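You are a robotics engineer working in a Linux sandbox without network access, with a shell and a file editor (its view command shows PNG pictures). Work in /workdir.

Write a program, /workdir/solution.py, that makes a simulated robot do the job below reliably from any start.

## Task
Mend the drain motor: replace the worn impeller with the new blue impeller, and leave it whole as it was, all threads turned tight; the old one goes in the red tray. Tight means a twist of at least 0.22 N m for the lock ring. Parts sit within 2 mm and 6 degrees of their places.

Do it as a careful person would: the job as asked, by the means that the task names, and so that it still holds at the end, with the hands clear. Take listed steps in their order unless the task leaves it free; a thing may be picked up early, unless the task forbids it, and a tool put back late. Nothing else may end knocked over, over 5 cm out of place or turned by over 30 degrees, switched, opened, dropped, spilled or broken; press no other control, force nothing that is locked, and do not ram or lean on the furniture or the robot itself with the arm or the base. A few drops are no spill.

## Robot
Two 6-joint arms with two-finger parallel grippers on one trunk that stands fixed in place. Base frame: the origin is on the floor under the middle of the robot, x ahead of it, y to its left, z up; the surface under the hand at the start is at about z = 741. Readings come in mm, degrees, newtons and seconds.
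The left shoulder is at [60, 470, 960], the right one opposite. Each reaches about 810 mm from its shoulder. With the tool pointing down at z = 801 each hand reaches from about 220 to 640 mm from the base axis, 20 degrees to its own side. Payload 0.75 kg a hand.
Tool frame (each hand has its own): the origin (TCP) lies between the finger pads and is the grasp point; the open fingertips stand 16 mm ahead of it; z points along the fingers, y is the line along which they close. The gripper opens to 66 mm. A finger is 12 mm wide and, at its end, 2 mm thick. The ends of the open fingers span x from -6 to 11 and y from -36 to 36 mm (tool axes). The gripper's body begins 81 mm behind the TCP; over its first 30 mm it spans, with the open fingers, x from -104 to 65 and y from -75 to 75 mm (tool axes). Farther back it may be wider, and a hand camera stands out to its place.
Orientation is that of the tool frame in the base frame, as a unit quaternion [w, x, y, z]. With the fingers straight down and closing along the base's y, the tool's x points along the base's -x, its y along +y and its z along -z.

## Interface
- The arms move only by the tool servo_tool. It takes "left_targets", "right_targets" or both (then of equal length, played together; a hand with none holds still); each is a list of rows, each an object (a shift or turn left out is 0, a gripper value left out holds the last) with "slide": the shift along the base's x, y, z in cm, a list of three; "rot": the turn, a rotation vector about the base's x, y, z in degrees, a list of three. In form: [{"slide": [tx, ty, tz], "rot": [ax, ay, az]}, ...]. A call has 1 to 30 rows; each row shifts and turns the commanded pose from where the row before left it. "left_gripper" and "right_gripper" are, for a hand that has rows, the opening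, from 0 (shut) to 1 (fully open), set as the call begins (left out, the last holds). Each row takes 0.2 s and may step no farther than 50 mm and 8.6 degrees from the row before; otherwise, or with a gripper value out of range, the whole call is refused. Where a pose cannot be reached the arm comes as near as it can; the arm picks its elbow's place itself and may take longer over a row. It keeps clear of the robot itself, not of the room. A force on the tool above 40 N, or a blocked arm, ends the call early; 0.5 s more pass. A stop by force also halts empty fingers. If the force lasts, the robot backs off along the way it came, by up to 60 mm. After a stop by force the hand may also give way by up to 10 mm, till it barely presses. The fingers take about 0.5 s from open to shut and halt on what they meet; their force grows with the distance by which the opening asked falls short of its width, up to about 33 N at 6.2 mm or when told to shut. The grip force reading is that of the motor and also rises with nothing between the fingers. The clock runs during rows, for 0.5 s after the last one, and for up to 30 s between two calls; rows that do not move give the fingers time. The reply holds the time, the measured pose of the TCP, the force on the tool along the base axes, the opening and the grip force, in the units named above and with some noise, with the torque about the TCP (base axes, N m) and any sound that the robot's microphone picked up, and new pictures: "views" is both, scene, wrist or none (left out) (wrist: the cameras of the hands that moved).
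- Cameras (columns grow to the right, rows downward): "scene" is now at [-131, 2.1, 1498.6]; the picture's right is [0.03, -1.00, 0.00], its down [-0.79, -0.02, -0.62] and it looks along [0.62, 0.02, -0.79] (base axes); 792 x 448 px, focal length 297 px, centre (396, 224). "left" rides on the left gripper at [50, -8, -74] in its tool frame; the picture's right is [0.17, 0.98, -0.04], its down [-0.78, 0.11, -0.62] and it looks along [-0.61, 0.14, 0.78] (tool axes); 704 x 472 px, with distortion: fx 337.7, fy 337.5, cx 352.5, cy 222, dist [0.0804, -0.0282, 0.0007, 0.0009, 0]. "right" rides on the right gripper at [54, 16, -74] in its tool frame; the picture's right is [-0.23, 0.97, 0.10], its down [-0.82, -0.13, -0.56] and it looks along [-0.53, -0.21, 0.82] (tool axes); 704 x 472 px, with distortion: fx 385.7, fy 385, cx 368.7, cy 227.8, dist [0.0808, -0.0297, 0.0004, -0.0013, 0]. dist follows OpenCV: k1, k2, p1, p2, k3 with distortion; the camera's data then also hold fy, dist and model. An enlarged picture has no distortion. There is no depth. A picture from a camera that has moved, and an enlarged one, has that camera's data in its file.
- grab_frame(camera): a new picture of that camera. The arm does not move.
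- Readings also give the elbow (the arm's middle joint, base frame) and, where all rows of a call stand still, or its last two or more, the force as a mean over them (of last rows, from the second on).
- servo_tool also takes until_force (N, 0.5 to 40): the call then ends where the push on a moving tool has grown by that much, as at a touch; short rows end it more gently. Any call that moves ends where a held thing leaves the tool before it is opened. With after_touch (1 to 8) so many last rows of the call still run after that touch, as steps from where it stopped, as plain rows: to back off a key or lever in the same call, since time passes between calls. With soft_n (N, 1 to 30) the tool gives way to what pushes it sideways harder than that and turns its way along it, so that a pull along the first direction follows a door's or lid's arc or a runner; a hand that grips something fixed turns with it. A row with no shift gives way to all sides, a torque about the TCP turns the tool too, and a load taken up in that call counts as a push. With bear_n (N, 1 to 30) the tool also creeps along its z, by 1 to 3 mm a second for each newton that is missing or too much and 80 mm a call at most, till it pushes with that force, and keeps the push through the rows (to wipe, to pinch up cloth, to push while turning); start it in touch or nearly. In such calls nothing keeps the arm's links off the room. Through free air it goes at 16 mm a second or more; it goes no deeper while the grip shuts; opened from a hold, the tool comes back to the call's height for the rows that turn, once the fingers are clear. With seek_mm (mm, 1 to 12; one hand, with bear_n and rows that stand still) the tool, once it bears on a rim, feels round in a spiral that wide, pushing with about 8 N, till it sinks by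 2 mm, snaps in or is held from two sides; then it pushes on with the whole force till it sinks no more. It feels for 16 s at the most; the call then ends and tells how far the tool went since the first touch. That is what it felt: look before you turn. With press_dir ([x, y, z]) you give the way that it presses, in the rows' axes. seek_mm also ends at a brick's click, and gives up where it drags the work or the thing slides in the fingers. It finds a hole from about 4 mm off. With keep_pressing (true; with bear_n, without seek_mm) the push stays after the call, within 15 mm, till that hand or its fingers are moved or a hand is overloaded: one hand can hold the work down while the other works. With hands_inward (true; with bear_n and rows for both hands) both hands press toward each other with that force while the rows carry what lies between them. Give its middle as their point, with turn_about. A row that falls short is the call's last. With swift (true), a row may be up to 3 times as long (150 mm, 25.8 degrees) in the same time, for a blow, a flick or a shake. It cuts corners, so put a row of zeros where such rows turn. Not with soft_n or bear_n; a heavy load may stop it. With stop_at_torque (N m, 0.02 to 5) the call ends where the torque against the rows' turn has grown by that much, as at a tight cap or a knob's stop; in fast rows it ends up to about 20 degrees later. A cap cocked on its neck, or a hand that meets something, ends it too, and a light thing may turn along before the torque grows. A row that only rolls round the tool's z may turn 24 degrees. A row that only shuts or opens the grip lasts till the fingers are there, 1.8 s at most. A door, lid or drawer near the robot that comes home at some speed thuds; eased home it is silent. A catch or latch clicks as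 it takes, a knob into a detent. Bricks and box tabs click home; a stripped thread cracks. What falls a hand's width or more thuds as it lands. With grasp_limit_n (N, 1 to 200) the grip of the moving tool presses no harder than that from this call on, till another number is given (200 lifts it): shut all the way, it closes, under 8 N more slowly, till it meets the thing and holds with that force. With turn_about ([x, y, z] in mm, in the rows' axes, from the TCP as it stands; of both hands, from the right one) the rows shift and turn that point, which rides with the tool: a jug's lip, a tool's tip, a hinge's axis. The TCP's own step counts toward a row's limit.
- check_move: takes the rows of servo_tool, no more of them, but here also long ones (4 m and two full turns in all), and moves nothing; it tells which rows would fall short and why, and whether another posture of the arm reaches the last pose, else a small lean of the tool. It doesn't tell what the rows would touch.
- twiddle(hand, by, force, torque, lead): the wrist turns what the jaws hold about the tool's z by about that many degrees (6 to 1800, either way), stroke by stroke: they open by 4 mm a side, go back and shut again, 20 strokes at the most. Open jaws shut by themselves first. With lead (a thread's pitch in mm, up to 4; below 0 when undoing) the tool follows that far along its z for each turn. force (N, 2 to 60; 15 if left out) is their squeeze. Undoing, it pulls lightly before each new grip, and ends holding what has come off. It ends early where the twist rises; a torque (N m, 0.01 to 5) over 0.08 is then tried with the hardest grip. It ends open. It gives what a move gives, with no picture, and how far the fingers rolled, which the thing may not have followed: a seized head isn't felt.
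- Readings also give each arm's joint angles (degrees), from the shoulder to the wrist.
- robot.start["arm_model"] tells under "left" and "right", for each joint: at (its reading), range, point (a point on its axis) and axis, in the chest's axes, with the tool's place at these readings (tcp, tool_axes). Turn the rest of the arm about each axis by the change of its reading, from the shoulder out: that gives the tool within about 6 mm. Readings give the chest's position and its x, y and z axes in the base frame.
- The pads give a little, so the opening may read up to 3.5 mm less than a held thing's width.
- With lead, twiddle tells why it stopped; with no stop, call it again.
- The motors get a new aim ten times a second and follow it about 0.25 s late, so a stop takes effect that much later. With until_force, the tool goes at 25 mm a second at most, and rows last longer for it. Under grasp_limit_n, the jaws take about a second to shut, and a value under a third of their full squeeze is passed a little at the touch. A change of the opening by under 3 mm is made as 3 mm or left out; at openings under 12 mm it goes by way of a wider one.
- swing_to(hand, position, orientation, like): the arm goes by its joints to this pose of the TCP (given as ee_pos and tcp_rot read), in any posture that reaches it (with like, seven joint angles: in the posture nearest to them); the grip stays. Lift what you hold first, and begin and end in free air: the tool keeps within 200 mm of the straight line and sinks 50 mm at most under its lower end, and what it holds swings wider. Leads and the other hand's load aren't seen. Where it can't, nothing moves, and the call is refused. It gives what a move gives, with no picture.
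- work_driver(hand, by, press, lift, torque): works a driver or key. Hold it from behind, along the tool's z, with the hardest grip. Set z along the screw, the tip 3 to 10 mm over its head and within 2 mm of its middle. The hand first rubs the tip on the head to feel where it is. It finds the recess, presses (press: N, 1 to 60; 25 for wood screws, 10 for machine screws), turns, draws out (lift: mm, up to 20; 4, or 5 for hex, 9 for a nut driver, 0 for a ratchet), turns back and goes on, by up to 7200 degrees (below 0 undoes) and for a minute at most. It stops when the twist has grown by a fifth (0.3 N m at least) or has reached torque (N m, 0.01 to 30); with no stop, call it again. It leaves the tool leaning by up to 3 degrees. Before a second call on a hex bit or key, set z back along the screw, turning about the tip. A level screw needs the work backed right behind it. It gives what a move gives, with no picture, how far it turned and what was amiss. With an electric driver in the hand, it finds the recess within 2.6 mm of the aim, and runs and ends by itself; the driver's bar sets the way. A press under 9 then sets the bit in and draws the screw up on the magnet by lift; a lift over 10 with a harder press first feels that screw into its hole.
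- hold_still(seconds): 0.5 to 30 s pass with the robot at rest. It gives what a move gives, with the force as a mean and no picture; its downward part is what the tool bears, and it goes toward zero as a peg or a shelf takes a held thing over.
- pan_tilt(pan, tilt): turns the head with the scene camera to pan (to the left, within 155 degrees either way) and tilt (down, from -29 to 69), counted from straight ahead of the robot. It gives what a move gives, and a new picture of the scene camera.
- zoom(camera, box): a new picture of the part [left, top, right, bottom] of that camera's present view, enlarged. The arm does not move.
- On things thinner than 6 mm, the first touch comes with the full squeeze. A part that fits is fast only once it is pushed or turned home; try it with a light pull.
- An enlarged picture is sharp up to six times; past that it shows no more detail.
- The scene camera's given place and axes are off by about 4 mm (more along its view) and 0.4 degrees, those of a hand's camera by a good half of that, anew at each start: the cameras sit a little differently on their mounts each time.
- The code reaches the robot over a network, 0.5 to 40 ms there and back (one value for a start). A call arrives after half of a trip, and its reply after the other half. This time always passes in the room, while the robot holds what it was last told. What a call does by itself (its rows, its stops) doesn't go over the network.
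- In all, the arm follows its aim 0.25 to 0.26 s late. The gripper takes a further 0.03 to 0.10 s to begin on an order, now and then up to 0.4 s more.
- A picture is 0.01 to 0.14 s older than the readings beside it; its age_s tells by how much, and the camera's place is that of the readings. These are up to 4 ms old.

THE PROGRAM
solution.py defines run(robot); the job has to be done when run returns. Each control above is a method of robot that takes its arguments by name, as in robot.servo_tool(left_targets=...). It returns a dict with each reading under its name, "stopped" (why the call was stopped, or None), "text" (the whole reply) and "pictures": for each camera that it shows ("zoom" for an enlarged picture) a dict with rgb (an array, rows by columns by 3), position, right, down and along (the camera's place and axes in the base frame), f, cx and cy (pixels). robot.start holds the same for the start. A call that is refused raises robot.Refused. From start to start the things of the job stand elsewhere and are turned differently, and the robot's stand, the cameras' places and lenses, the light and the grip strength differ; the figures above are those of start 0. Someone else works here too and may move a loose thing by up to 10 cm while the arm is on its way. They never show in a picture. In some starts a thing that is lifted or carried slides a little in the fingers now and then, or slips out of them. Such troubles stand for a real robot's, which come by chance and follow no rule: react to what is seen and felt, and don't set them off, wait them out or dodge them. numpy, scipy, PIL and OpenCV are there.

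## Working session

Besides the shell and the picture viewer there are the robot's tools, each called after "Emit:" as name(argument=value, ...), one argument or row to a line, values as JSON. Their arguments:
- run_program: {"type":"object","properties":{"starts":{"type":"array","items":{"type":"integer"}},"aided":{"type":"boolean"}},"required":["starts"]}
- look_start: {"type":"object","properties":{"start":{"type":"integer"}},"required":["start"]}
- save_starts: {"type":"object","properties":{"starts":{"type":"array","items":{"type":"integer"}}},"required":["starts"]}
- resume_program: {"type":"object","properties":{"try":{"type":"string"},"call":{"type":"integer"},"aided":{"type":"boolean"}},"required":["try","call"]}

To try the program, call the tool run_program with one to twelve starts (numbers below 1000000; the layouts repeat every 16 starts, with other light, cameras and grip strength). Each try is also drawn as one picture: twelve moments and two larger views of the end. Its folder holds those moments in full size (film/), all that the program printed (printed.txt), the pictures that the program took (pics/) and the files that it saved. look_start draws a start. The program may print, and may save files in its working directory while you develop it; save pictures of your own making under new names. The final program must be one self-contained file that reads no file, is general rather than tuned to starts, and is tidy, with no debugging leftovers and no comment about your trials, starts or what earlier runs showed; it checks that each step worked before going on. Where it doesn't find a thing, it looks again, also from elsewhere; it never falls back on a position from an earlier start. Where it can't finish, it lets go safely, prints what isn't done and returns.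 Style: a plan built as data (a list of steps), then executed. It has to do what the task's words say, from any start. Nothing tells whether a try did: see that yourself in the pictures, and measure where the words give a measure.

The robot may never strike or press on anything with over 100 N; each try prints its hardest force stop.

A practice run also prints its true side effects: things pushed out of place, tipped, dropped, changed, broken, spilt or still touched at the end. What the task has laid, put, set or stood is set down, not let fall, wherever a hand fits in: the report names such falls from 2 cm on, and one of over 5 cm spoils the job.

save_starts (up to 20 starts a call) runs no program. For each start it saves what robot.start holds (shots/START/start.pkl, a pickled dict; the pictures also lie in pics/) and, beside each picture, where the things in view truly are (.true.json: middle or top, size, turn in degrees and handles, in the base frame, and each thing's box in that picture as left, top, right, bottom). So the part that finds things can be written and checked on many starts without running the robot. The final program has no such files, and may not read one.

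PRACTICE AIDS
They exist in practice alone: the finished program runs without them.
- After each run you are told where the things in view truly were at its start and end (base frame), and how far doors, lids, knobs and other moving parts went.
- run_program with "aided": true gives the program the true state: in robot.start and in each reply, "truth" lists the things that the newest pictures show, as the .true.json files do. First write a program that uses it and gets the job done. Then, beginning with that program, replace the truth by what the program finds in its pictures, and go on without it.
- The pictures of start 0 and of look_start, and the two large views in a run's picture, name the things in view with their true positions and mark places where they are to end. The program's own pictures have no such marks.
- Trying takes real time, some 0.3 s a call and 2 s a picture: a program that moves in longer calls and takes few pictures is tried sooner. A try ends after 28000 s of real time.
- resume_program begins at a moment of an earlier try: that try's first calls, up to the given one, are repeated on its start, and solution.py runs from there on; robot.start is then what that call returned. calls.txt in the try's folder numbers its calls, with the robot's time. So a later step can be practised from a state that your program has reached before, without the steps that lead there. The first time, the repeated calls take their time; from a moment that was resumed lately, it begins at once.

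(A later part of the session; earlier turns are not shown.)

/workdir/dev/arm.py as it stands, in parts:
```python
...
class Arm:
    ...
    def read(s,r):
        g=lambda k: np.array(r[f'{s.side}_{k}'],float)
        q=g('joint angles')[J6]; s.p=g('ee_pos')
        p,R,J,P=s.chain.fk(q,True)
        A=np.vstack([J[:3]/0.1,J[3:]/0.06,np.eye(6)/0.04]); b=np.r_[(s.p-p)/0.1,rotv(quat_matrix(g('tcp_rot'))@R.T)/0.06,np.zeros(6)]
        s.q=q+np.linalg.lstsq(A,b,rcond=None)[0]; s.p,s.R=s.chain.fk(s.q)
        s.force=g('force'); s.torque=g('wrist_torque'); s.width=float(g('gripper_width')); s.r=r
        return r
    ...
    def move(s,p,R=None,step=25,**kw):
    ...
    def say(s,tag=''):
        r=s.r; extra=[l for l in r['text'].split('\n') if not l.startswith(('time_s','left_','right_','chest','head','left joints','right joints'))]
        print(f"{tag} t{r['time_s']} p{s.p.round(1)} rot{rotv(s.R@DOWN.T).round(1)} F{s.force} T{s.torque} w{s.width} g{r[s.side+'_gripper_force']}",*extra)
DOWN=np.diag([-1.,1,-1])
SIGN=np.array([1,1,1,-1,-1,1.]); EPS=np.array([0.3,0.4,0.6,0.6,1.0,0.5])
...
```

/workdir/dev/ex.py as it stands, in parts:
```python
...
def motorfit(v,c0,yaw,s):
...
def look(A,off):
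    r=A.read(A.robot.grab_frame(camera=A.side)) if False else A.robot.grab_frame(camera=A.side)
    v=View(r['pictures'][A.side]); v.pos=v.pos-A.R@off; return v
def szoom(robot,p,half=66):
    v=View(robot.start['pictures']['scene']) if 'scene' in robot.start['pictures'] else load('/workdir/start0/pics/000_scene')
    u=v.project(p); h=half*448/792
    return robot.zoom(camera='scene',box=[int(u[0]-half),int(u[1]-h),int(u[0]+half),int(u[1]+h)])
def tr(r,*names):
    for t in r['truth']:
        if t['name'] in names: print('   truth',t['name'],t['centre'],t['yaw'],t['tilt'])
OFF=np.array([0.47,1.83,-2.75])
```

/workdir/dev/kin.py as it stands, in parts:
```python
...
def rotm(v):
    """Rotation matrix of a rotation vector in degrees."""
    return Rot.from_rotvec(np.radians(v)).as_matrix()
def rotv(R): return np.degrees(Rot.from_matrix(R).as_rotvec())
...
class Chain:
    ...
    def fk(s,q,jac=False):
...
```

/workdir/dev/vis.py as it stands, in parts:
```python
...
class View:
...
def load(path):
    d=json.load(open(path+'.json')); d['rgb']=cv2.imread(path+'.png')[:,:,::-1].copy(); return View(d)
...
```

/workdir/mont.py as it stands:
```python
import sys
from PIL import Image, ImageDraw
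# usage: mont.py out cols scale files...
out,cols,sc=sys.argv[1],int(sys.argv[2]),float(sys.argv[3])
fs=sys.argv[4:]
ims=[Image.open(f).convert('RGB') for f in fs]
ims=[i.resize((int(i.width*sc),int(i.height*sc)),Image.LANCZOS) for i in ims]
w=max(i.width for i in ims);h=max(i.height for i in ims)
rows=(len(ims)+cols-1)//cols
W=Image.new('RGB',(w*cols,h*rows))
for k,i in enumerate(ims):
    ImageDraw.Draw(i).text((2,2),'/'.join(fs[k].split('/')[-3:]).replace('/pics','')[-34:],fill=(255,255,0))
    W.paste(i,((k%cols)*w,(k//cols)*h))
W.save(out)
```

```bash
cd /workdir && head -22 runs/006*/printed.txt; R=$(ls -d runs/006*)/pics; python3 mont.py pics/m.png 3 0.7 $(ls $R/*.png | sed -n '6,8p;16,18p')
```

```text
fit (np.int64(90), array([-1.54, -2.87,  0.15, -0.17, -2.03,  0.61]))
  settle [ 0.4  0.  -1.2] [ 0.9 -1.5 -0.9] [1.2 1.2 1. ] [-1.5 -0.5 -0.3]
fit (np.int64(75), array([-1.87, -3.73,  0.08,  0.13, -1.66, -0.78]))
  settle [-1.1  0.9 -0.7] [ 2.6 -2.1  1.7] [-0.2  2.7 -1.1] [ 0.  -1.7  0.2]
down t25.1 p[385.5  96.4 830. ] rot[-0.1 -1.7 -5.7] F[0.4 0.1 1.9] T[0.08 0.01 0.04] w66.0 g0.0
[-2.64 -0.88  2.68]
  settle [1.9 1.5 0.3] [-1.7 -0.9 -0.7] [ 0.7  0.7 -0.2] [-1.2  2.2 -1. ]
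grip t35.1 p[385.3  97.8 828.3] rot[ 0.3 -1.2 -5.5] F[-3.1  3.4 -0.1] T[ 0.02 -0.14  0.  ] w53.8 g32.7
turn t36.2 p[382.9  95.4 828.3] rot[ 0.4 -1.5  8.4] F[-3.8  4.5  0.7] T[-0.09  0.15 -0.22] w53.8 g33.3
   truth drain motor [387.0, 99.0, 786.0] -69.0 0
   truth pump cover [387.0, 99.0, 833.0] -69.0 0
   truth lock ring [387.0, 99.0, 819.0] -66.0 0
turn t37.5 p[383.9  95.9 828.3] rot[ 0.3 -1.8 23.7] F[-1.9  1.6  0.2] T[ 0.16  0.25 -0.09] w53.8 g33.1
   truth drain motor [387.0, 100.0, 786.0] -68.0 0
   truth pump cover [387.0, 100.0, 833.0] -68.0 0
   truth lock ring [387.0, 100.0, 819.0] -51.0 0
turn t38.7 p[385.8  98.9 828.8] rot[ 0.5 -2.2 39.2] F[-5.2  5.5  0.9] T[-0.1   0.1  -0.08] w53.8 g33.4
   truth drain motor [389.0, 104.0, 786.0] -64.0 0
   truth pump cover [389.0, 104.0, 833.0] -64.0 0
   truth lock ring [389.0, 104.0, 819.0] -35.0 0
turn t39.8 p[387.   99.7 828.7] rot[ 0.8 -2.5 54.2] F[-4.2  6.6 -1.2] T[ 0.03  0.31 -0.08] w53.8 g32.5
   truth drain motor [390.0, 105.0, 786.0] -62.0 0
```

View /workdir/pics/m.png

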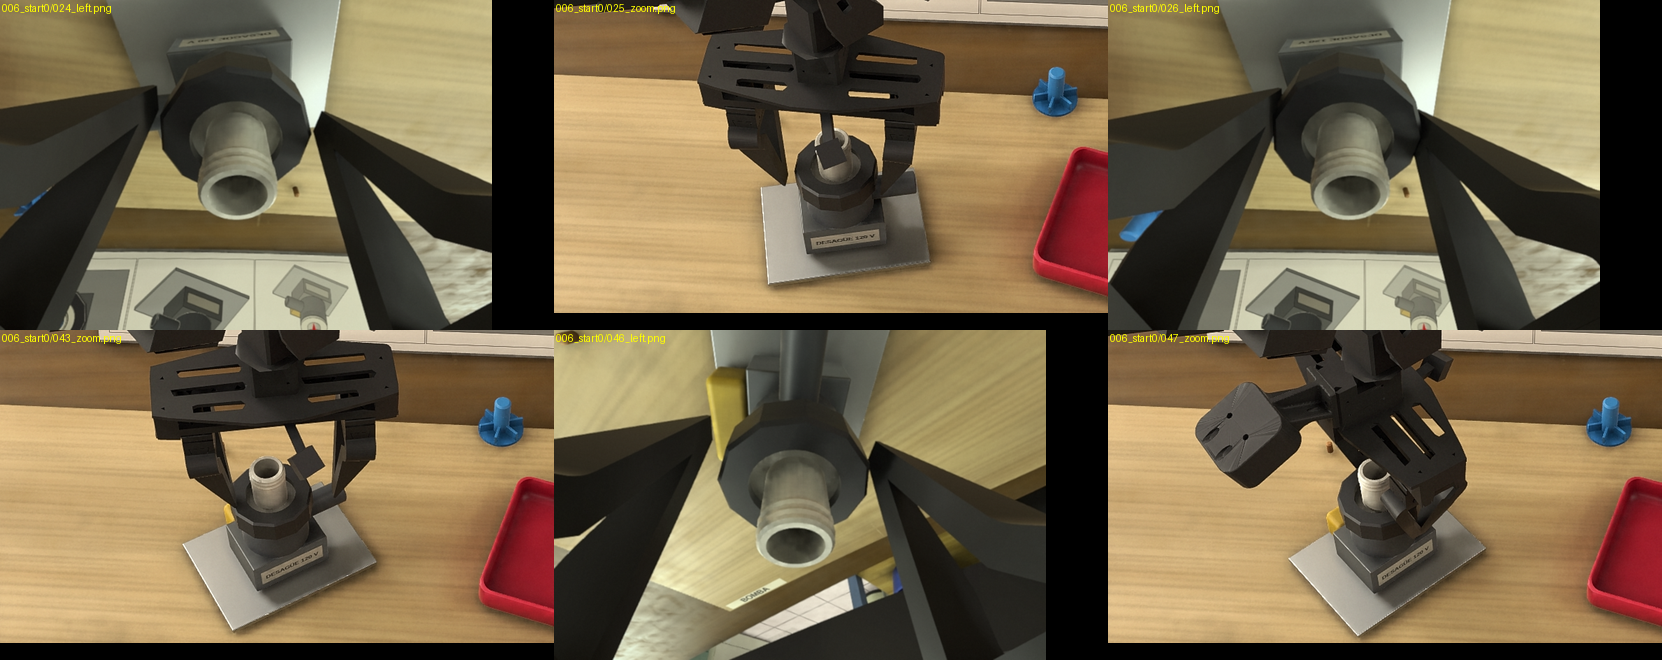

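```bash
cd /workdir && cat > solution.py <<'EOF'
import sys,pickle; sys.path.insert(0,'/workdir/dev')
from ex import *
def run(robot):
    L=Arm(robot,'left');R=Arm(robot,'right'); s=0.963
    b=L.band=np.array([0.22,0.7,0.5,0.25,0.25,0.22])
    c0=np.array([390,101,827.2]); log=[]
    R.move([330,-280,1000],DOWN)
    L.move(c0+[0,0,40],rotm([0,0,-5])@DOWN)
    q=L.q.copy(); cmd=[q+L.slack]
    def go(qs,tag,rest=0,**kw):
        poses=[L.chain.fk(q) for q in [cmd[0]]+list(qs)]
        rows=[{'slide':((b[0]-a[0])/10).tolist(),'rot':rotv(b[1]@a[1].T).tolist()} for a,b in zip(poses,poses[1:])]+[{}]*rest
        r=L.rows(rows,**kw); cmd[0]=qs[-1] if len(qs) else cmd[0]
        log.append((tag,cmd[0].copy(),L.q.copy(),L.force,L.torque,r))
    go([q+b*SIGN*(-1)**(k+1)*a for k,a in enumerate(np.linspace(2.5,0.5,14))]+[q],'dither',4)
    for i in range(3): go([],'zero',6)
    for i in range(8):
        r=L.rows([{'slide':[0,0,0.002*(-1)**i]}]+[{}]*6); log.append(('tiny',cmd[0].copy(),L.q.copy(),L.force,L.torque,r))
    for i in range(8):
        r=L.rows([{'slide':[0,0,0.1]},{'slide':[0,0,-0.1]}]+[{}]*6); log.append(('1mm',cmd[0].copy(),L.q.copy(),L.force,L.torque,r))
    lo=q-SIGN*(EPS+b); hi=q+SIGN*b
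    for i in range(6):
        go([lo,lo,lo,hi-SIGN*EPS/2,hi],'a',3); go([q],'relax',3,views='wrist')
    for i in range(6):
        go([lo,lo,lo]+[hi-SIGN*EPS*a for a in np.linspace(1,0,12)],'slow',3)
    pickle.dump(log,open('log.pkl','wb'))
EOF
cat > dev/a7.py <<'EOF'
import pickle,sys,glob; sys.path.insert(0,'dev')
from ex import *
s=pickle.load(open('shots/0/start.pkl','rb'))
ch=Chain(s['arm_model']['left'],np.array(s['chest position']))
for t,c,q,f,tq,r in pickle.load(open(sorted(glob.glob('runs/*/log.pkl'))[-1],'rb')):
    a=ch.fk(c);b=ch.fk(q); Z=rotm([0,0,q[0]])
    print(t,Z@(b[0]-a[0]),Z@rotv(b[1]@a[1].T),(Z@f).round(1),c-q,end=' ')
    if r['pictures']:
        v=View(r['pictures']['left']);v.pos=v.pos-b[1]@OFF; motorfit(v,np.array([390,101,827.2]),-80,.963)
    else: print()
EOF
```

```text
(no output)
```

Emit:
run_program(
  starts=[0],
)

```text
start 0: the program ran to its end; ended at 93 s after 40 calls; force stops 0; side effects: none; picture: runs/007_start0/film.png
truly, at the start (base frame, mm): drain motor middle [390.0, 101.0, 786.0], turned -80.0 degrees; blue impeller middle [516.0, -56.0, 768.0], turned -17.0 degrees; pump cover middle [390.0, 101.0, 833.0], turned -80.0 degrees; lock ring middle [390.0, 101.0, 819.0], turned -80.0 degrees; worn impeller middle [390.0, 101.0, 818.0], turned -80.0 degrees; scrap top [388.0, -94.0, 755.0], turned -19.0 degrees; red tray middle [388.0, -94.0, 762.0], turned -19.0 degrees; drain motor parts board middle [381.0, 61.0, 751.0], turned -93.0 degrees; drain motor leaflet middle [705.0, 67.0, 873.0], turned -92.0 degrees
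truly, at the end (base frame, mm): drain motor middle [390.0, 101.0, 786.0], turned -80.0 degrees; blue impeller middle [516.0, -56.0, 768.0], turned -17.0 degrees; pump cover middle [390.0, 101.0, 833.0], turned -80.0 degrees; lock ring middle [390.0, 101.0, 819.0], turned -80.0 degrees; worn impeller middle [390.0, 101.0, 818.0], turned -80.0 degrees; scrap top [388.0, -94.0, 755.0], turned -19.0 degrees; drain motor parts board middle [381.0, 61.0, 751.0], turned -93.0 degrees; red tray middle [388.0, -94.0, 762.0], turned -19.0 degrees; drain motor leaflet middle [705.0, 67.0, 873.0], turned -92.0 degrees
```

```bash
cd /workdir && python3 dev/a7.py | sed 's/np.int64//; s/array//; s/  */ /g'
```

```text
dither [-0.08 -0.55 -1. ] [-0.08 0.51 0. ] [ 0.3 0.2 -1.5] [-0.03 -0.39 0.49 -0.08 -0.6 -0. ] 
zero [-0.08 -0.55 -1. ] [-0.08 0.51 0. ] [-0.1 0.2 0. ] [-0.03 -0.39 0.49 -0.08 -0.6 -0. ] 
zero [-0.08 -0.55 -1. ] [-0.08 0.51 0. ] [-0.5 -0.5 -1.2] [-0.03 -0.39 0.49 -0.08 -0.6 -0. ] 
zero [-0.08 -0.55 -1. ] [-0.08 0.51 0. ] [-0.7 -0.5 -1.3] [-0.03 -0.39 0.49 -0.08 -0.6 -0. ] 
tiny [-0.08 -0.55 -1. ] [-0.08 0.51 0. ] [ 0.2 -0.5 -0.7] [-0.03 -0.39 0.49 -0.08 -0.6 -0. ] 
tiny [-0.08 -0.55 -1. ] [-0.08 0.51 0. ] [ 0.2 -0.6 -0.6] [-0.03 -0.39 0.49 -0.08 -0.6 -0. ] 
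tiny [-0.08 -0.55 -1. ] [-0.08 0.51 0. ] [-0.3 -0.7 -0.9] [-0.03 -0.39 0.49 -0.08 -0.6 -0. ] 
tiny [-0.08 -0.55 -1. ] [-0.08 0.51 0. ] [ 0.5 -1.4 -1.2] [-0.03 -0.39 0.49 -0.08 -0.6 -0. ] 
tiny [-0.08 -0.55 -1. ] [-0.08 0.51 0. ] [-0.5 -0.5 -0.5] [-0.03 -0.39 0.49 -0.08 -0.6 -0. ] 
tiny [-0.08 -0.55 -1. ] [-0.08 0.51 0. ] [ 0.4 -0.5 -0.4] [-0.03 -0.39 0.49 -0.08 -0.6 -0. ] 
tiny [-0.08 -0.55 -1. ] [-0.08 0.51 0. ] [-0.9 0.2 0. ] [-0.03 -0.39 0.49 -0.08 -0.6 -0. ] 
tiny [-0.08 -0.55 -1. ] [-0.08 0.51 0. ] [-0.9 0.2 -0.2] [-0.03 -0.39 0.49 -0.08 -0.6 -0. ] 
1mm [-0.32 -0.5 -0.99] [-0.09 0.59 0.01] [-1. -0.1 -0.3] [-0.02 -0.4 0.5 -0.1 -0.69 0.01] 
1mm [-0.59 -0.52 -0.97] [-0.09 0.66 0.01] [-2.3 -0.6 -1. ] [-0.02 -0.4 0.5 -0.1 -0.77 0.01] 
1mm [-1.23 -0.23 -0.78] [-0.08 0.84 0.03] [-2.8 -0.3 -1.9] [ 0.01 -0.38 0.51 -0.09 -0.97 0.01] 
1mm [-0.99 -0.29 -0.79] [-0.1 0.76 0.04] [-5.3 0.3 -0.9] [ 0.01 -0.37 0.49 -0.11 -0.88 0.02] 
1mm [-0.7 -0.27 -0.8 ] [-0.08 0.67 0.03] [-1.6 -0. -2.2] [ 0. -0.37 0.49 -0.09 -0.79 0.01] 
1mm [-0.78 -0.21 -0.82] [-0.1 0.69 0.04] [-3.5 -0.6 -1.2] [ 0.02 -0.37 0.49 -0.11 -0.81 0.02] 
1mm [-0.78 -0.21 -0.82] [-0.1 0.69 0.04] [-3.4 0.1 -0.2] [ 0.02 -0.37 0.49 -0.11 -0.81 0.02] 
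1mm [-0.78 -0.21 -0.82] [-0.1 0.69 0.04] [-2.3 0.1 -0.4] [ 0.02 -0.37 0.49 -0.11 -0.81 0.02] 
a [3.8 0.24 9.2 ] [-0.22 -0.67 0.27] [ 1.1 -0.3 3.1] [ 0.12 0.46 1.1 -0.24 -0.89 -0.06] 
relax [ 1.31 -0.85 0.66] [-0.02 0.09 0.22] [ 2.9 0.2 -1.2] [-0.09 -0.25 0.59 -0.02 -0.43 -0.3 ] fit ((83), ([-1.83, -3.03, 0.13, -0.26, -1.9 , 0.41]))
a [2.9 1.24 6.98] [-0.25 -0.73 0.23] [-0.8 1.2 1.5] [ 0.25 0.49 0.58 -0.27 -0.35 0.13] 
relax [-1.74 0.29 -0.61] [-0.01 0.7 0.14] [-4.8 0.5 -0.9] [ 0.04 -0.18 0.19 -0.01 -0.71 -0.09] fit ((86), ([-1.74, -3.28, 0.02, -0.27, -1.97, 0.45]))
a [2.89 1.59 9.85] [-0.31 -0.61 0.29] [1.5 0.4 1.8] [ 0.31 0.64 0.91 -0.33 -0.94 0.15] 
relax [-0.22 0.47 0.7 ] [-0.13 0.28 0.25] [ 1.8 -0. -0.5] [ 0.11 -0.09 0.3 -0.14 -0.49 -0.09] fit ((86), ([-1.69, -3.1 , 0.13, -0.28, -1.87, 0.19]))
a [2.49 2.6 8.45] [-0.44 -0.98 0.35] [1.6 1.1 2.6] [ 0.48 0.85 0.25 -0.47 -0.12 0.33] 
relax [-1.55 2.07 -0.22] [-0.03 0.23 0.15] [-2.3 0.6 -0.9] [ 0.25 0.12 -0.27 -0.03 -0.09 0.12] fit ((73), ([-1.13, -2.97, -3. , -0.34, 3.26, 0.63]))
a [3.25 2.72 9.27] [-0.35 -0.74 0.27] [0.4 0. 2.1] [ 0.46 0.62 0.84 -0.37 -0.71 0.34] 
relax [-0.72 1.76 1.08] [-0.09 0.43 0.16] [-2.9 1.1 -1. ] [ 0.24 -0.06 0.32 -0.1 -0.69 0.12] fit ((87), ([-1.63, -2.97, 0.08, 0.09, -1.57, -0.45]))
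a [3.79 0.56 8.95] [-0.36 -0.93 0.17] [1.5 0.9 2. ] [ 0.21 0.61 0.78 -0.39 -0.46 0.2 ] 
relax [-0.71 -0.27 0.52] [-0.1 0.41 0.14] [-3.5 1.1 -0.4] [ 0.01 -0.1 0.28 -0.11 -0.59 -0.09] fit ((83), ([-1.96, -2.91, 0.11, -0.18, -1.93, 0.33]))
slow [3.33 2.34 7.86] [-0.34 -0.93 0.23] [-0.2 -0.4 1.9] [ 0.41 0.62 0.54 -0.37 -0.22 0.33] 
slow [3.27 1.36 7.55] [-0.07 -0.83 0.27] [2.2 0.7 2.4] [ 0.19 0.53 0.63 -0.08 -0.33 -0.05] 
slow [2.82 1.33 8.38] [-0.61 -1. 0.34] [1.9 1.8 2.2] [ 0.41 0.8 0.33 -0.66 -0.12 0.33] 
slow [2.65 0.71 7.77] [-0.69 -1.04 0.34] [2.6 1.1 2.8] [ 0.36 0.81 0.18 -0.74 0.05 0.32] 
slow [2.42 0.54 6.95] [-0.49 -0.82 0.42] [0.1 0. 1.3] [ 0.27 0.64 0.32 -0.53 -0.14 0.06] 
slow [2.76 0.6 6.97] [-0.59 -1.07 0.41] [2.4 0.9 1.5] [ 0.31 0.74 0.14 -0.64 0.2 0.16] 
```

```bash
cd /workdir && cat >> dev/arm.py <<'EOF'
def jrows(s,cmd):
    poses=[s.chain.fk(q) for q in cmd]
    return [{'slide':((b[0]-a[0])/10).tolist(),'rot':rotv(b[1]@a[1].T).tolist()} for a,b in zip(poses,poses[1:])]
Arm.jrows=jrows
def trim(s,p,tol=0.35,tries=8,ztol=1.0):
    errs=[]
    for i in range(tries):
        e=p-s.p; errs.append(e.round(1))
        if np.linalg.norm(e[:2])<tol and abs(e[2])<ztol: break
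        J=s.chain.fk(s.q,True)[2]
        dq=np.zeros(6); lead=s.slack.copy()
        if abs(e[2])>=ztol:
            dq=np.linalg.solve(J,[0,0,e[2],0,0,0])
            lead[1]=np.sign(dq[1])*s.band[1]*(1 if lead[1]*dq[1]>0 else 0.6)
        w=np.linalg.solve(J[:2,3:5],e[:2]); dq[3:5]+=w*0.8
        for j in (3,4):
            if abs(dq[j])>0.05:
                want=np.sign(dq[j])*s.band[j]; lead[j]+=0.7*(want-lead[j])
        q0=s.q; s.rows(s.jrows([q0+s.slack,q0+dq+lead])+[{}])
        moved=s.q-q0
        s.slack=np.where(np.abs(moved)>0.08,np.sign(moved)*s.band,np.clip(dq+lead-moved,-s.band,s.band))
    print('  trim',*errs)
Arm.trim=trim
EOF
cat > solution.py <<'EOF'
import sys,pickle; sys.path.insert(0,'/workdir/dev')
from ex import *
def run(robot):
    L=Arm(robot,'left');R=Arm(robot,'right'); s=0.963
    L.band=np.array([0.22,0.7,0.5,0.25,0.25,0.22])
    c0=np.array([390,101,827.2]); yaw=-80; log=[]
    R.move([330,-280,1000],DOWN)
    L.move(c0+[0,0,60],rotm([0,0,-5])@DOWN)
    for a in (115,55,-5,-65,-125,-185):
        L.move(c0+[0,0,28],rotm([0,0,a])@DOWN); v=look(L,OFF); c,M=motorfit(v,c0,yaw,s); print(L.q)
    for k in range(4):
        G=M@rotm([0,0,75-180])@DOWN
        L.move(c+M[:,2]*20,G,step=8); L.trim(c+M[:,2]*20)
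        L.move(c+M[:,2]*2,G,step=6); L.trim(c+M[:,2]*2)
        L.rows([{}]*3,grip=0); L.say('grip')
        if k==0:
            L.rows([{}]*6,bear_n=12,keep_pressing=True); L.say('press')
            r=L.rows([{'rot':list(-L.R[:,2]*3)}]*10,bear_n=12,views='wrist'); L.say('turn'); tr(r,'drain motor','lock ring','pump cover')
        for a in (90,90,90) if k==0 else (100,100,100):
            r=L.rows([{'rot':list(-L.R[:,2]*a/10)}]*10,bear_n=3,views='wrist'); L.say('turn'); tr(r,'drain motor','lock ring','pump cover')
        L.rows([{}]*3,grip=66); L.say('open'); L.slack[:]=0
        T={t['name']:t for t in r['truth']}
        L.move(L.p+[0,0,25]);
        L.rows([{'rot':list(L.R[:,2]*20)}]*15)
        c,M=motorfit(look(L,OFF),np.r_[T['drain motor']['centre'][:2],827.2],T['drain motor']['yaw'],s)
        c[2]=T['lock ring']['centre'][2]+8.2
        M=M@rotm([0,0,(T['lock ring']['yaw']-T['drain motor']['yaw']+15)%30-15])
EOF
```

```text
(no output)
```

Emit:
run_program(
  starts=[0],
  aided=true,
)

```text
start 0: the program ran to its end; ended at 160 s after 115 calls; force stops 0; side effects: none; picture: runs/008_start0/film.png
truly, at the start (base frame, mm): drain motor middle [390.0, 101.0, 786.0], turned -80.0 degrees; blue impeller middle [516.0, -56.0, 768.0], turned -17.0 degrees; pump cover middle [390.0, 101.0, 833.0], turned -80.0 degrees; lock ring middle [390.0, 101.0, 819.0], turned -80.0 degrees; worn impeller middle [390.0, 101.0, 818.0], turned -80.0 degrees; scrap top [388.0, -94.0, 755.0], turned -19.0 degrees; red tray middle [388.0, -94.0, 762.0], turned -19.0 degrees; drain motor parts board middle [381.0, 61.0, 751.0], turned -93.0 degrees; drain motor leaflet middle [705.0, 67.0, 873.0], turned -92.0 degrees
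truly, at the end (base frame, mm): drain motor middle [396.0, 98.0, 786.0], turned -86.0 degrees; blue impeller middle [516.0, -57.0, 768.0], turned -17.0 degrees; pump cover middle [395.0, 98.0, 833.0], turned -83.0 degrees; lock ring middle [395.0, 98.0, 824.0], turned 36.0 degrees; worn impeller middle [396.0, 98.0, 818.0], turned -86.0 degrees; scrap top [388.0, -94.0, 755.0], turned -19.0 degrees; drain motor parts board middle [381.0, 61.0, 751.0], turned -93.0 degrees; red tray middle [388.0, -94.0, 762.0], turned -19.0 degrees; drain motor leaflet middle [705.0, 67.0, 873.0], turned -92.0 degrees
.6 0.4] [0.6 0.1 0.3] [-1.2  0.   0.4]
  trim [-1.3 -0.3 -0.1] [-0.1 -0.8  0.9] [ 0.  -0.   1.9] [ 1.2 -0.9  1.7] [ 0.8 -1.1  1.5] [-0.5 -0.  -0.4] [-0.4  0.1 -1.2] [-0.   1.9 -1.3]
grip t116.3 p[396.6  95.7 833.5] rot[ -1.1   0.4 172.4] F[-0.4 -0.1  2.7] T[-0.12 -0.02  0.  ] w54.1 g33.4
turn t118.9 p[395.5  96.8 833.6] rot[  1.    0.2 -88.2] F[-5.2  7.2  6.6] T[-0.16  0.03 -0.09] w54.1 g33.4
   truth drain motor [396.0, 99.0, 786.0] -87.0 0
   truth pump cover [397.0, 99.0, 833.0] -85.0 0
   truth lock ring [396.0, 99.0, 823.0] -102.0 0
turn t121.4 p[394.4  94.3 833.8] rot[ 1.6 -0.1 11.6] F[-2.2  1.2  3.5] T[-0.31  0.15 -0.1 ] w54.1 g32.5
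   truth drain motor [396.0, 98.0, 786.0] -87.0 0
   truth pump cover [397.0, 98.0, 833.0] -85.0 0
   truth lock ring [396.0, 98.0, 824.0] -3.0 1
turn t124.0 p[395.9  93.9 833.9] rot[  2.   -2.3 111.5] F[-2.4  2.9  4.3] T[-0.25  0.33 -0.1 ] w53.8 g32.1
   truth drain motor [396.0, 98.0, 786.0] -87.0 0
   truth pump cover [396.0, 99.0, 833.0] -85.0 0
   truth lock ring [396.0, 98.0, 824.0] 97.0 0
open t126.2 p[396.1  94.1 833.8] rot[  1.9  -2.3 111.6] F[-0.9  0.9  0.7] T[-0.05 -0.03 -0.04] w65.8 g0.1
fit (np.int64(58), array([ 2.62, -2.96, -0.71, -0.75, -0.56, -1.4 ]))
  trim [ 2.1 -3.3  3.5] [ 2.4 -1.9  2.8] [-0.4 -0.1 -1. ] [ 0.1  0.1 -1. ] [-0.6  1.2 -1.3] [-0.6 -0.2 -0.2] [-0.1 -0.3 -0.2]
  trim [-1.2  1.8 -0.9] [ 0.1  0.6 -0.8] [-0.2 -1.  -0.9] [-1.3  0.2 -0.8] [-0.4  0.2 -0.8] [-0.   0.2 -0.8]
grip t145.3 p[398.6  95.3 834.9] rot[ -0.4   0.7 171. ] F[-0.7  1.9  2.2] T[-0.04 -0.14 -0.01] w54.1 g32.8
turn t147.8 p[395.4  98.1 835. ] rot[  1.    1.5 -89.7] F[-9.6 11.6  5.6] T[ 0.03 -0.18 -0.14] w54.1 g33.2
   truth drain motor [396.0, 98.0, 786.0] -86.0 0
   truth pump cover [396.0, 98.0, 833.0] -84.0 0
   truth lock ring [396.0, 98.0, 824.0] -164.0 0
turn t150.4 p[391.9  93.  836.5] rot[ 4.1  0.1 10.3] F[-9.   7.1  3.5] T[-0.08 -0.04 -0.08] w54.1 g33.2
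   truth drain motor [396.0, 98.0, 786.0] -86.0 0
   truth pump cover [396.0, 98.0, 833.0] -84.0 0
   truth lock ring [396.0, 98.0, 826.0] -64.0 5
turn t152.9 p[395.4  90.1 837. ] rot[  3.9  -5.5 110. ] F[-5.6  4.6  5.2] T[-0.19 -0.09 -0.12] w54.1 g33.6
   truth drain motor [396.0, 98.0, 786.0] -86.0 0
   truth pump cover [395.0, 98.0, 833.0] -83.0 0
   truth lock ring [395.0, 97.0, 827.0] 36.0 7
open t155.1 p[395.3  90.3 837. ] rot[  4.   -5.5 110.2] F[-1.8  1.4 -0.1] T[-0.08  0.02 -0.03] w66.0 g0.0
fit (np.int64(54), array([-1.53, -3.9 ,  1.72,  0.08, -0.36, -1.77]))
```

```bash
cd /workdir && cat > sq.sh <<'EOF'
#!/bin/bash
sed 's/np.int64//; s/array//; s/  */ /g; s/\.0\([],]\)/\1/g; s/\[ /[/g; s/ \]/]/g' | perl -0pe 's/\n truth (drain|pump|lock) / | /g; s/\n truth / | /g'
EOF
chmod +x sq.sh; ./sq.sh < runs/008*/printed.txt | head -40
```

```text
./sq.sh: line 2: perl: command not found
```

```bash
cd /workdir && cat > sq.sh <<'EOF'
#!/usr/bin/env python3
import sys,re
t=sys.stdin.read().replace('np.int64','').replace('array','').replace('np.float64','')
t=re.sub(r' +',' ',t); t=re.sub(r'\.0?([\], ])',r'\1',t); t=t.replace('[ ','[').replace(' ]',']').replace(', ',' ')
t=re.sub(r'\n truth (drain |pump |lock )?',' | ',t)
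print(t)
EOF
./sq.sh < runs/008*/printed.txt | head -31
```

```text
fit ((37) ([-0.12 -2.97 -1.79 -1.52 -0.75 -1.4]))
[48.78 36.03 77.03 -1.93 70 164.3]
fit ((75) ([-0.37 -0.87 -5.71 -0.85 1.58 -2.1]))
[47.83 35.37 77.97 1.6 68.38 102.67]
fit ((84) ([-1.67 -2.81 -0.2  -0.32 -1.92 0.16]))
[47.5 35.3 77.42 1.69 67.99 41.58]
fit ((83) ([-0.91 -1.55 -0.02 -1.43 -1.55 -0.2]))
[47.98 35.2 78.17 0.67 68.39 -17.31]
fit ((72) ([0.78 -1.66 -0.42 -1.4  -0.08 0.01]))
[47.52 34.93 78.05 2.5 67.95 -78.52]
fit ((85) ([1.72 -2.98 -0.3  -0.78 0.18 0.15]))
[47.51 35.46 77.09 1.3 67.78 -138.2]
 trim [3.3 -3.6 2.2] [0.2 -0.4 -5.1] [-1.1 1 -4.1] [0.3 0.9 -0.2] [1.1 -1.8 1.7] [0.9 -1.3 1.7] [0.5 -0.6 -0.4] [0.7 -0.8 -0.5]
 trim [0.7 0.9 1.4] [0.9 -1.7 1.3] [-1 0.6 -0.4] [0.3 -0.2 -1] [-0.8 1.5 -1.1] [-0.2 -0.8 1.2] [0.5 0.4 1] [0.3 0.2 1]
grip t44.8 p[391.9 97.8 828.2] rot[-0.2 0.8 174.7] F[1.7 -2 -0.2] T[-0.14 -0.03 -0.01] w53.8 g33.3
press t46.5 p[392.6 98 827.7] rot[-0.7 1 174.7] F[-4.4 4.3 15.1] T[0.44 0.17 0.03] w53.8 g32.9
turn t49 p[393 99.3 827.6] rot[1.1 -0.5 -155.7] F[-9.8 10.5 13.8] T[-0.13 0.07 -0.17] w53.8 g33.0 | motor [390 101 786] -80 0 | cover [390 101 833] -80 0 | ring [390 101 819] -52 0
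turn t51.6 p[388.2 101 827.4] rot[2.4 1.1 -65.8] F[-10 11.4 5.1] T[-0.24 0.57 -0.09] w53.8 g32.8 | motor [390 101 786] -80 0 | cover [390 101 833] -80 0 | ring [390 101 820] 38 0
turn t54.1 p[391.2 91.8 828.3] rot[3.5 -2.1 23.9] F[-4.5 4.8 3.3] T[-0.66 -0.17 -0.13] w54.1 g32.4 | motor [395 97 787] -85 1 | cover [395 97 834] -85 1 | ring [395 97 821] 128 1
turn t56.6 p[394.2 91.3 827.5] rot[1.8 -4.8 113.8] F[-1.6 2.2 5] T[-0.28 0.24 -0.14] w53.8 g32.7 | motor [395 98 787] -86 2 | cover [393 98 834] -86 2 | ring [394 98 822] -142 2
open t58.8 p[394.4 91.4 827.6] rot[1.8 -4.9 113.9] F[-1 0.3 -0.3] T[-0.05 0.04 -0.01] w65.8 g0.1
fit ((48) ([1.39 -2.76 -2.61 -0.2  -0.91 0.32]))
 trim [5.1 -1 3.8] [2.1 -2 1.9] [0.6 -0.4 -0.5] [0.6 -0.4 -0.5] [0.5 -0.5 -0.5] [-0.7 -0.2 -0.6] [0.9 0.4 -0.5] [-0.8 1 -0.5]
 trim [-0.4 4.6 -1.5] [-0.2 0 -1.2] [-1.6 1.5 0.9] [-0.5 0.2 1.1] [1.1 -1.8 0.9] [-0.6 -0.3 1.1] [-0.6 -0.3 -1] [-0.9 1.4 -1]
grip t82.8 p[395.9 95.5 832.9] rot[-0.7 -0.8 173.9] F[-5.3 3.4 1.6] T[0.14 -0.11 0.04] w54.1 g32.9
turn t85.5 p[394.8 96.5 832.9] rot[1.7 1.5 -86.4] F[-6 6.9 5.7] T[-0.25 0.29 -0.09] w54.1 g32.9 | motor [395 98 786] -86 0 | cover [396 98 833] -84 0 | ring [395 98 821] -42 0
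turn t88 p[394.4 92.8 833.6] rot[3.2 -0.1 13.1] F[-4.8 5.5 5.7] T[-0.67 0.04 -0.1] w54.3 g33.2 | motor [396 97 787] -86 1 | cover [397 96 834] -84 1 | ring [396 96 823] 58 1
turn t90.6 p[396.1 93.6 832] rot[3.6 -3.5 112.9] F[-0.7 0.3 4.1] T[-0.05 0.47 -0.13] w53.8 g32.1 | motor [396 98 786] -87 0 | cover [397 99 833] -85 0 | ring [396 98 822] 158 0
open t92.7 p[396.2 93.7 831.9] rot[3.6 -3.5 113.1] F[-0.2 1.3 -0.2] T[-0.01 0.01 -0.04] w65.8 g0.0
fit ((54) ([0.84 -2.78 1.02 -0.23 -0.64 -0.91]))
 trim [2.1 -3.3 3.1] [0.6 -0.4 0.1] [0.3 -0.6 0] [0.5 -0.8 0] [-2.1 0.8 0.1] [0.7 0.6 0.4] [0.6 0.1 0.3] [-1.2 0 0.4]
```

```bash
cd /workdir && tail -6 runs/008*/calls.txt; cat > solution.py <<'EOF'
import sys,pickle; sys.path.insert(0,'/workdir/dev')
from ex import *
def run(robot):
    if 'arm_model' not in robot.start: robot.start['arm_model']=pickle.load(open('/workdir/shots/0/start.pkl','rb'))['arm_model']; print('no model')
    L=Arm(robot,'left'); s=0.963
    L.band=np.array([0.22,0.7,0.5,0.25,0.25,0.22])
    names=('drain motor','lock ring','pump cover','worn impeller')
    def see(tag): L.say(tag); tr(robot.grab_frame(camera='left'),*names)
    G=rotm([-0.3,-1.9,0])@rotm([0,0,-5])@DOWN; up=-G[:,2]
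    o=np.array([396-1.7,98-2.9,827.2])-up*76
    L.move(L.p+[0,0,45],step=8); see('lift')
    L.move([340,230,872],G); L.move([340,230,775],G); L.move([340,230,766],G,step=3); see('set')
    L.rows([{}]*3,grip=66); L.move([340,230,810],G); see('left'); szoom(robot,[380,150,790])
    L.move([340,230,890],G); L.move(o+up*135,G); L.move(o+up*125,G); see('cover')
    L.move(o+up*98,G,step=8); L.trim(o+up*98,0.6,4); L.rows([{}]*3,grip=0); see('grip')
    L.move(L.p+up*40,G,step=8); see('lift')
    L.move([430,230,890],G); szoom(robot,[420,160,830]); L.move([430,230,795],G); L.move([430,230,786],G,step=3); see('set')
    L.rows([{}]*3,grip=50); L.move([430,230,880],G); see('left'); szoom(robot,[400,160,790])
    L.move(o+up*125,G); L.move(o+up*110,G); see('imp')
    L.move(o+up*88,G,step=8,grip=30); L.trim(o+up*88,0.6,4); see('at'); L.rows([{}]*3,grip=0); see('grip')
    L.move(L.p+up*8,G,step=4); see('lift')
    L.move(L.p+up*8,G,step=4); see('lift')
EOF
```

```text
110 150.4 s servo_tool
111 152.9 s servo_tool
112 155.1 s servo_tool
113 156.2 s servo_tool
114 159.8 s servo_tool
115 159.8 s grab_frame
```

Emit:
resume_program(
  try="008_start0",
  call=111,
  aided=true,
)

```text
start 0: the program ran to its end; ended at 202 s after 47 calls; force stops 0; side effects: none; picture: runs/009_start0/film.png
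truly, at the start (base frame, mm): drain motor middle [390.0, 101.0, 786.0], turned -80.0 degrees; blue impeller middle [516.0, -56.0, 768.0], turned -17.0 degrees; pump cover middle [390.0, 101.0, 833.0], turned -80.0 degrees; lock ring middle [390.0, 101.0, 819.0], turned -80.0 degrees; worn impeller middle [390.0, 101.0, 818.0], turned -80.0 degrees; scrap top [388.0, -94.0, 755.0], turned -19.0 degrees; red tray middle [388.0, -94.0, 762.0], turned -19.0 degrees; drain motor parts board middle [381.0, 61.0, 751.0], turned -93.0 degrees; drain motor leaflet middle [705.0, 67.0, 873.0], turned -92.0 degrees
truly, at the end (base frame, mm): drain motor middle [396.0, 98.0, 786.0], turned -86.0 degrees; blue impeller middle [516.0, -57.0, 768.0], turned -17.0 degrees; pump cover middle [375.0, 236.0, 771.0], turned -128.0 degrees; lock ring middle [343.0, 235.0, 778.0], turned -82.0 degrees; worn impeller middle [430.0, 232.0, 768.0], turned -85.0 degrees; scrap top [388.0, -94.0, 755.0], turned -19.0 degrees; drain motor parts board middle [381.0, 61.0, 751.0], turned -93.0 degrees; red tray middle [388.0, -94.0, 762.0], turned -19.0 degrees; drain motor leaflet middle [705.0, 67.0, 873.0], turned -92.0 degrees
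8.6] rot[-0.3 -2.1 -4.6] F[ 0.7  0.4 -3.1] T[-0.08  0.03 -0.05] w11.2 g33.1
   truth drain motor [396.0, 98.0, 786.0] -86.0 0
   truth pump cover [375.0, 236.0, 771.0] -128.0 0
   truth lock ring [343.0, 235.0, 778.0] -82.0 50
   truth worn impeller [397.0, 96.0, 858.0] -86.0 1
set t185.6 p[430.2 230.1 793.8] rot[ 0.  -1.7 -4.7] F[-10.9   8.2  20. ] T[ 0.09  0.19 -0.03] w11.2 g33.3
   truth drain motor [396.0, 98.0, 786.0] -86.0 0
   truth pump cover [375.0, 236.0, 771.0] -128.0 0
   truth lock ring [343.0, 235.0, 778.0] -82.0 50
   truth worn impeller [430.0, 233.0, 768.0] -85.0 0
left t189.3 p[433.7 227.  869.8] rot[-0.6 -2.3 -4.3] F[ 0.6  0.9 -3.1] T[-0.01 -0.1   0.04] w50.2 g0.0
   truth drain motor [396.0, 98.0, 786.0] -86.0 0
   truth pump cover [375.0, 236.0, 771.0] -128.0 0
   truth lock ring [343.0, 235.0, 778.0] -82.0 50
   truth worn impeller [430.0, 232.0, 768.0] -85.0 0
imp t192.3 p[395.2  95.7 860.2] rot[-0.6 -1.9 -4.7] F[-0.3 -1.7  1.7] T[ 0.11  0.01 -0.12] w50.2 g0.0
   truth drain motor [396.0, 98.0, 786.0] -86.0 0
   truth pump cover [375.0, 236.0, 771.0] -128.0 0
   truth lock ring [343.0, 235.0, 778.0] -82.0 50
   truth worn impeller [430.0, 232.0, 768.0] -85.0 0
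  trim [-1.6 -0.8  0.6] [ 1.2 -0.6  0.6] [ 0.8 -0.3  2. ] [ 0.6 -0.9  2. ]
at t197.4 p[393.3  96.  837.2] rot[ 0.1 -1.9 -5. ] F[ 3.3 -4.5 -2.4] T[ 0.04 -0.01 -0.05] w30.2 g0.0
   truth drain motor [396.0, 98.0, 786.0] -86.0 0
   truth pump cover [375.0, 236.0, 771.0] -128.0 0
   truth lock ring [343.0, 235.0, 778.0] -82.0 50
   truth worn impeller [430.0, 232.0, 768.0] -85.0 0
grip t198.7 p[392.9  96.3 837.4] rot[ 0.2 -1.8 -5. ] F[ 2.  -1.9 -2.8] T[ 0.   -0.05 -0.01] w0.0 g24.8
   truth drain motor [396.0, 98.0, 786.0] -86.0 0
   truth pump cover [375.0, 236.0, 771.0] -128.0 0
   truth lock ring [343.0, 235.0, 778.0] -82.0 50
   truth worn impeller [430.0, 232.0, 768.0] -85.0 0
lift t200.1 p[392.3  94.8 846.9] rot[-0.6 -2.  -4.9] F[ 5.8 -6.5 -1.8] T[0.08 0.04 0.05] w0.0 g24.9
   truth drain motor [396.0, 98.0, 786.0] -86.0 0
   truth pump cover [375.0, 236.0, 771.0] -128.0 0
   truth lock ring [343.0, 235.0, 778.0] -82.0 50
   truth worn impeller [430.0, 232.0, 768.0] -85.0 0
lift t201.5 p[393.7  93.8 855.9] rot[-0.4 -2.  -4.9] F[-0.1  0.8 -3.2] T[-0.05 -0.01 -0.01] w0.0 g25.3
   truth drain motor [396.0, 98.0, 786.0] -86.0 0
   truth pump cover [375.0, 236.0, 771.0] -128.0 0
   truth lock ring [343.0, 235.0, 778.0] -82.0 50
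   truth worn impeller [430.0, 232.0, 768.0] -85.0 0
```

```bash
cd /workdir && ./sq.sh < runs/009*/printed.txt | head -10;  R=$(ls -d runs/009*)/pics; ls $R/*.png | wc -l; python3 mont.py pics/m.png 4 0.6 $(ls $R/*.png | tail -16)
```

```text
lift t154.9 p[395.6 93.4 871.4] rot[5.7 -6 110.9] F[-0.4 0.1 -2.8] T[-0.03 -0.08 -0.04] w54.1 g33.8 | motor [396 98 786] -86 0 | cover [396 98 833] -84 0 | ring [394 101 861] 37 9
set t163.8 p[341.5 230.9 767.7] rot[-0.5 -2.3 -5] F[-3.3 4.6 21.5] T[0.84 0.25 0.03] w51.2 g32.3 | motor [396 98 786] -86 0 | cover [375 236 771] -128 0 | ring [343 234 778] -85 50
left t167.2 p[336.8 224.7 801.6] rot[-0.6 -1.6 -5] F[-0.3 0.3 -3.5] T[0.01 -0.09 0.04] w66 g0.0 | motor [396 98 786] -86 0 | cover [375 236 771] -128 0 | ring [343 233 778] -83 50
cover t171.7 p[393.2 94.9 875.7] rot[-0.7 -1.7 -4.4] F[-0.1 -0.1 3.4] T[0.07 0.02 0.07] w66 g0.0 | motor [396 98 786] -86 0 | cover [375 236 771] -128 0 | ring [343 235 778] -82 50 | worn impeller [396 98 818] -86 0
 trim [-1.8 -1.9 -1] [1.1 -0.4 1.2] [0.8 -1.6 1.3] [0.9 0.2 1.3]
grip t178.5 p[393.4 95.8 848.2] rot[-0.3 -1.9 -5.6] F[1.9 -0.9 -0.3] T[-0.02 -0.08 -0.1] w11.2 g32.8 | motor [396 98 786] -86 0 | cover [375 236 771] -128 0 | ring [343 235 778] -82 50 | worn impeller [396 98 818] -86 1
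lift t180.5 p[394.9 93.9 888.6] rot[-0.3 -2.1 -4.6] F[0.7 0.4 -3.1] T[-0.08 0.03 -0.05] w11.2 g33.1 | motor [396 98 786] -86 0 | cover [375 236 771] -128 0 | ring [343 235 778] -82 50 | worn impeller [397 96 858] -86 1
set t185.6 p[430.2 230.1 793.8] rot[0 -1.7 -4.7] F[-10.9 8.2 20] T[0.09 0.19 -0.03] w11.2 g33.3 | motor [396 98 786] -86 0 | cover [375 236 771] -128 0 | ring [343 235 778] -82 50 | worn impeller [430 233 768] -85 0
left t189.3 p[433.7 227 869.8] rot[-0.6 -2.3 -4.3] F[0.6 0.9 -3.1] T[-0.01 -0.1 0.04] w50.2 g0.0 | motor [396 98 786] -86 0 | cover [375 236 771] -128 0 | ring [343 235 778] -82 50 | worn impeller [430 232 768] -85 0
imp t192.3 p[395.2 95.7 860.2] rot[-0.6 -1.9 -4.7] F[-0.3 -1.7 1.7] T[0.11 0.01 -0.12] w50.2 g0.0 | motor [396 98 786] -86 0 | cover [375 236 771] -128 0 | ring [343 235 778] -82 50 | worn impeller [430 232 768] -85 0
17
```

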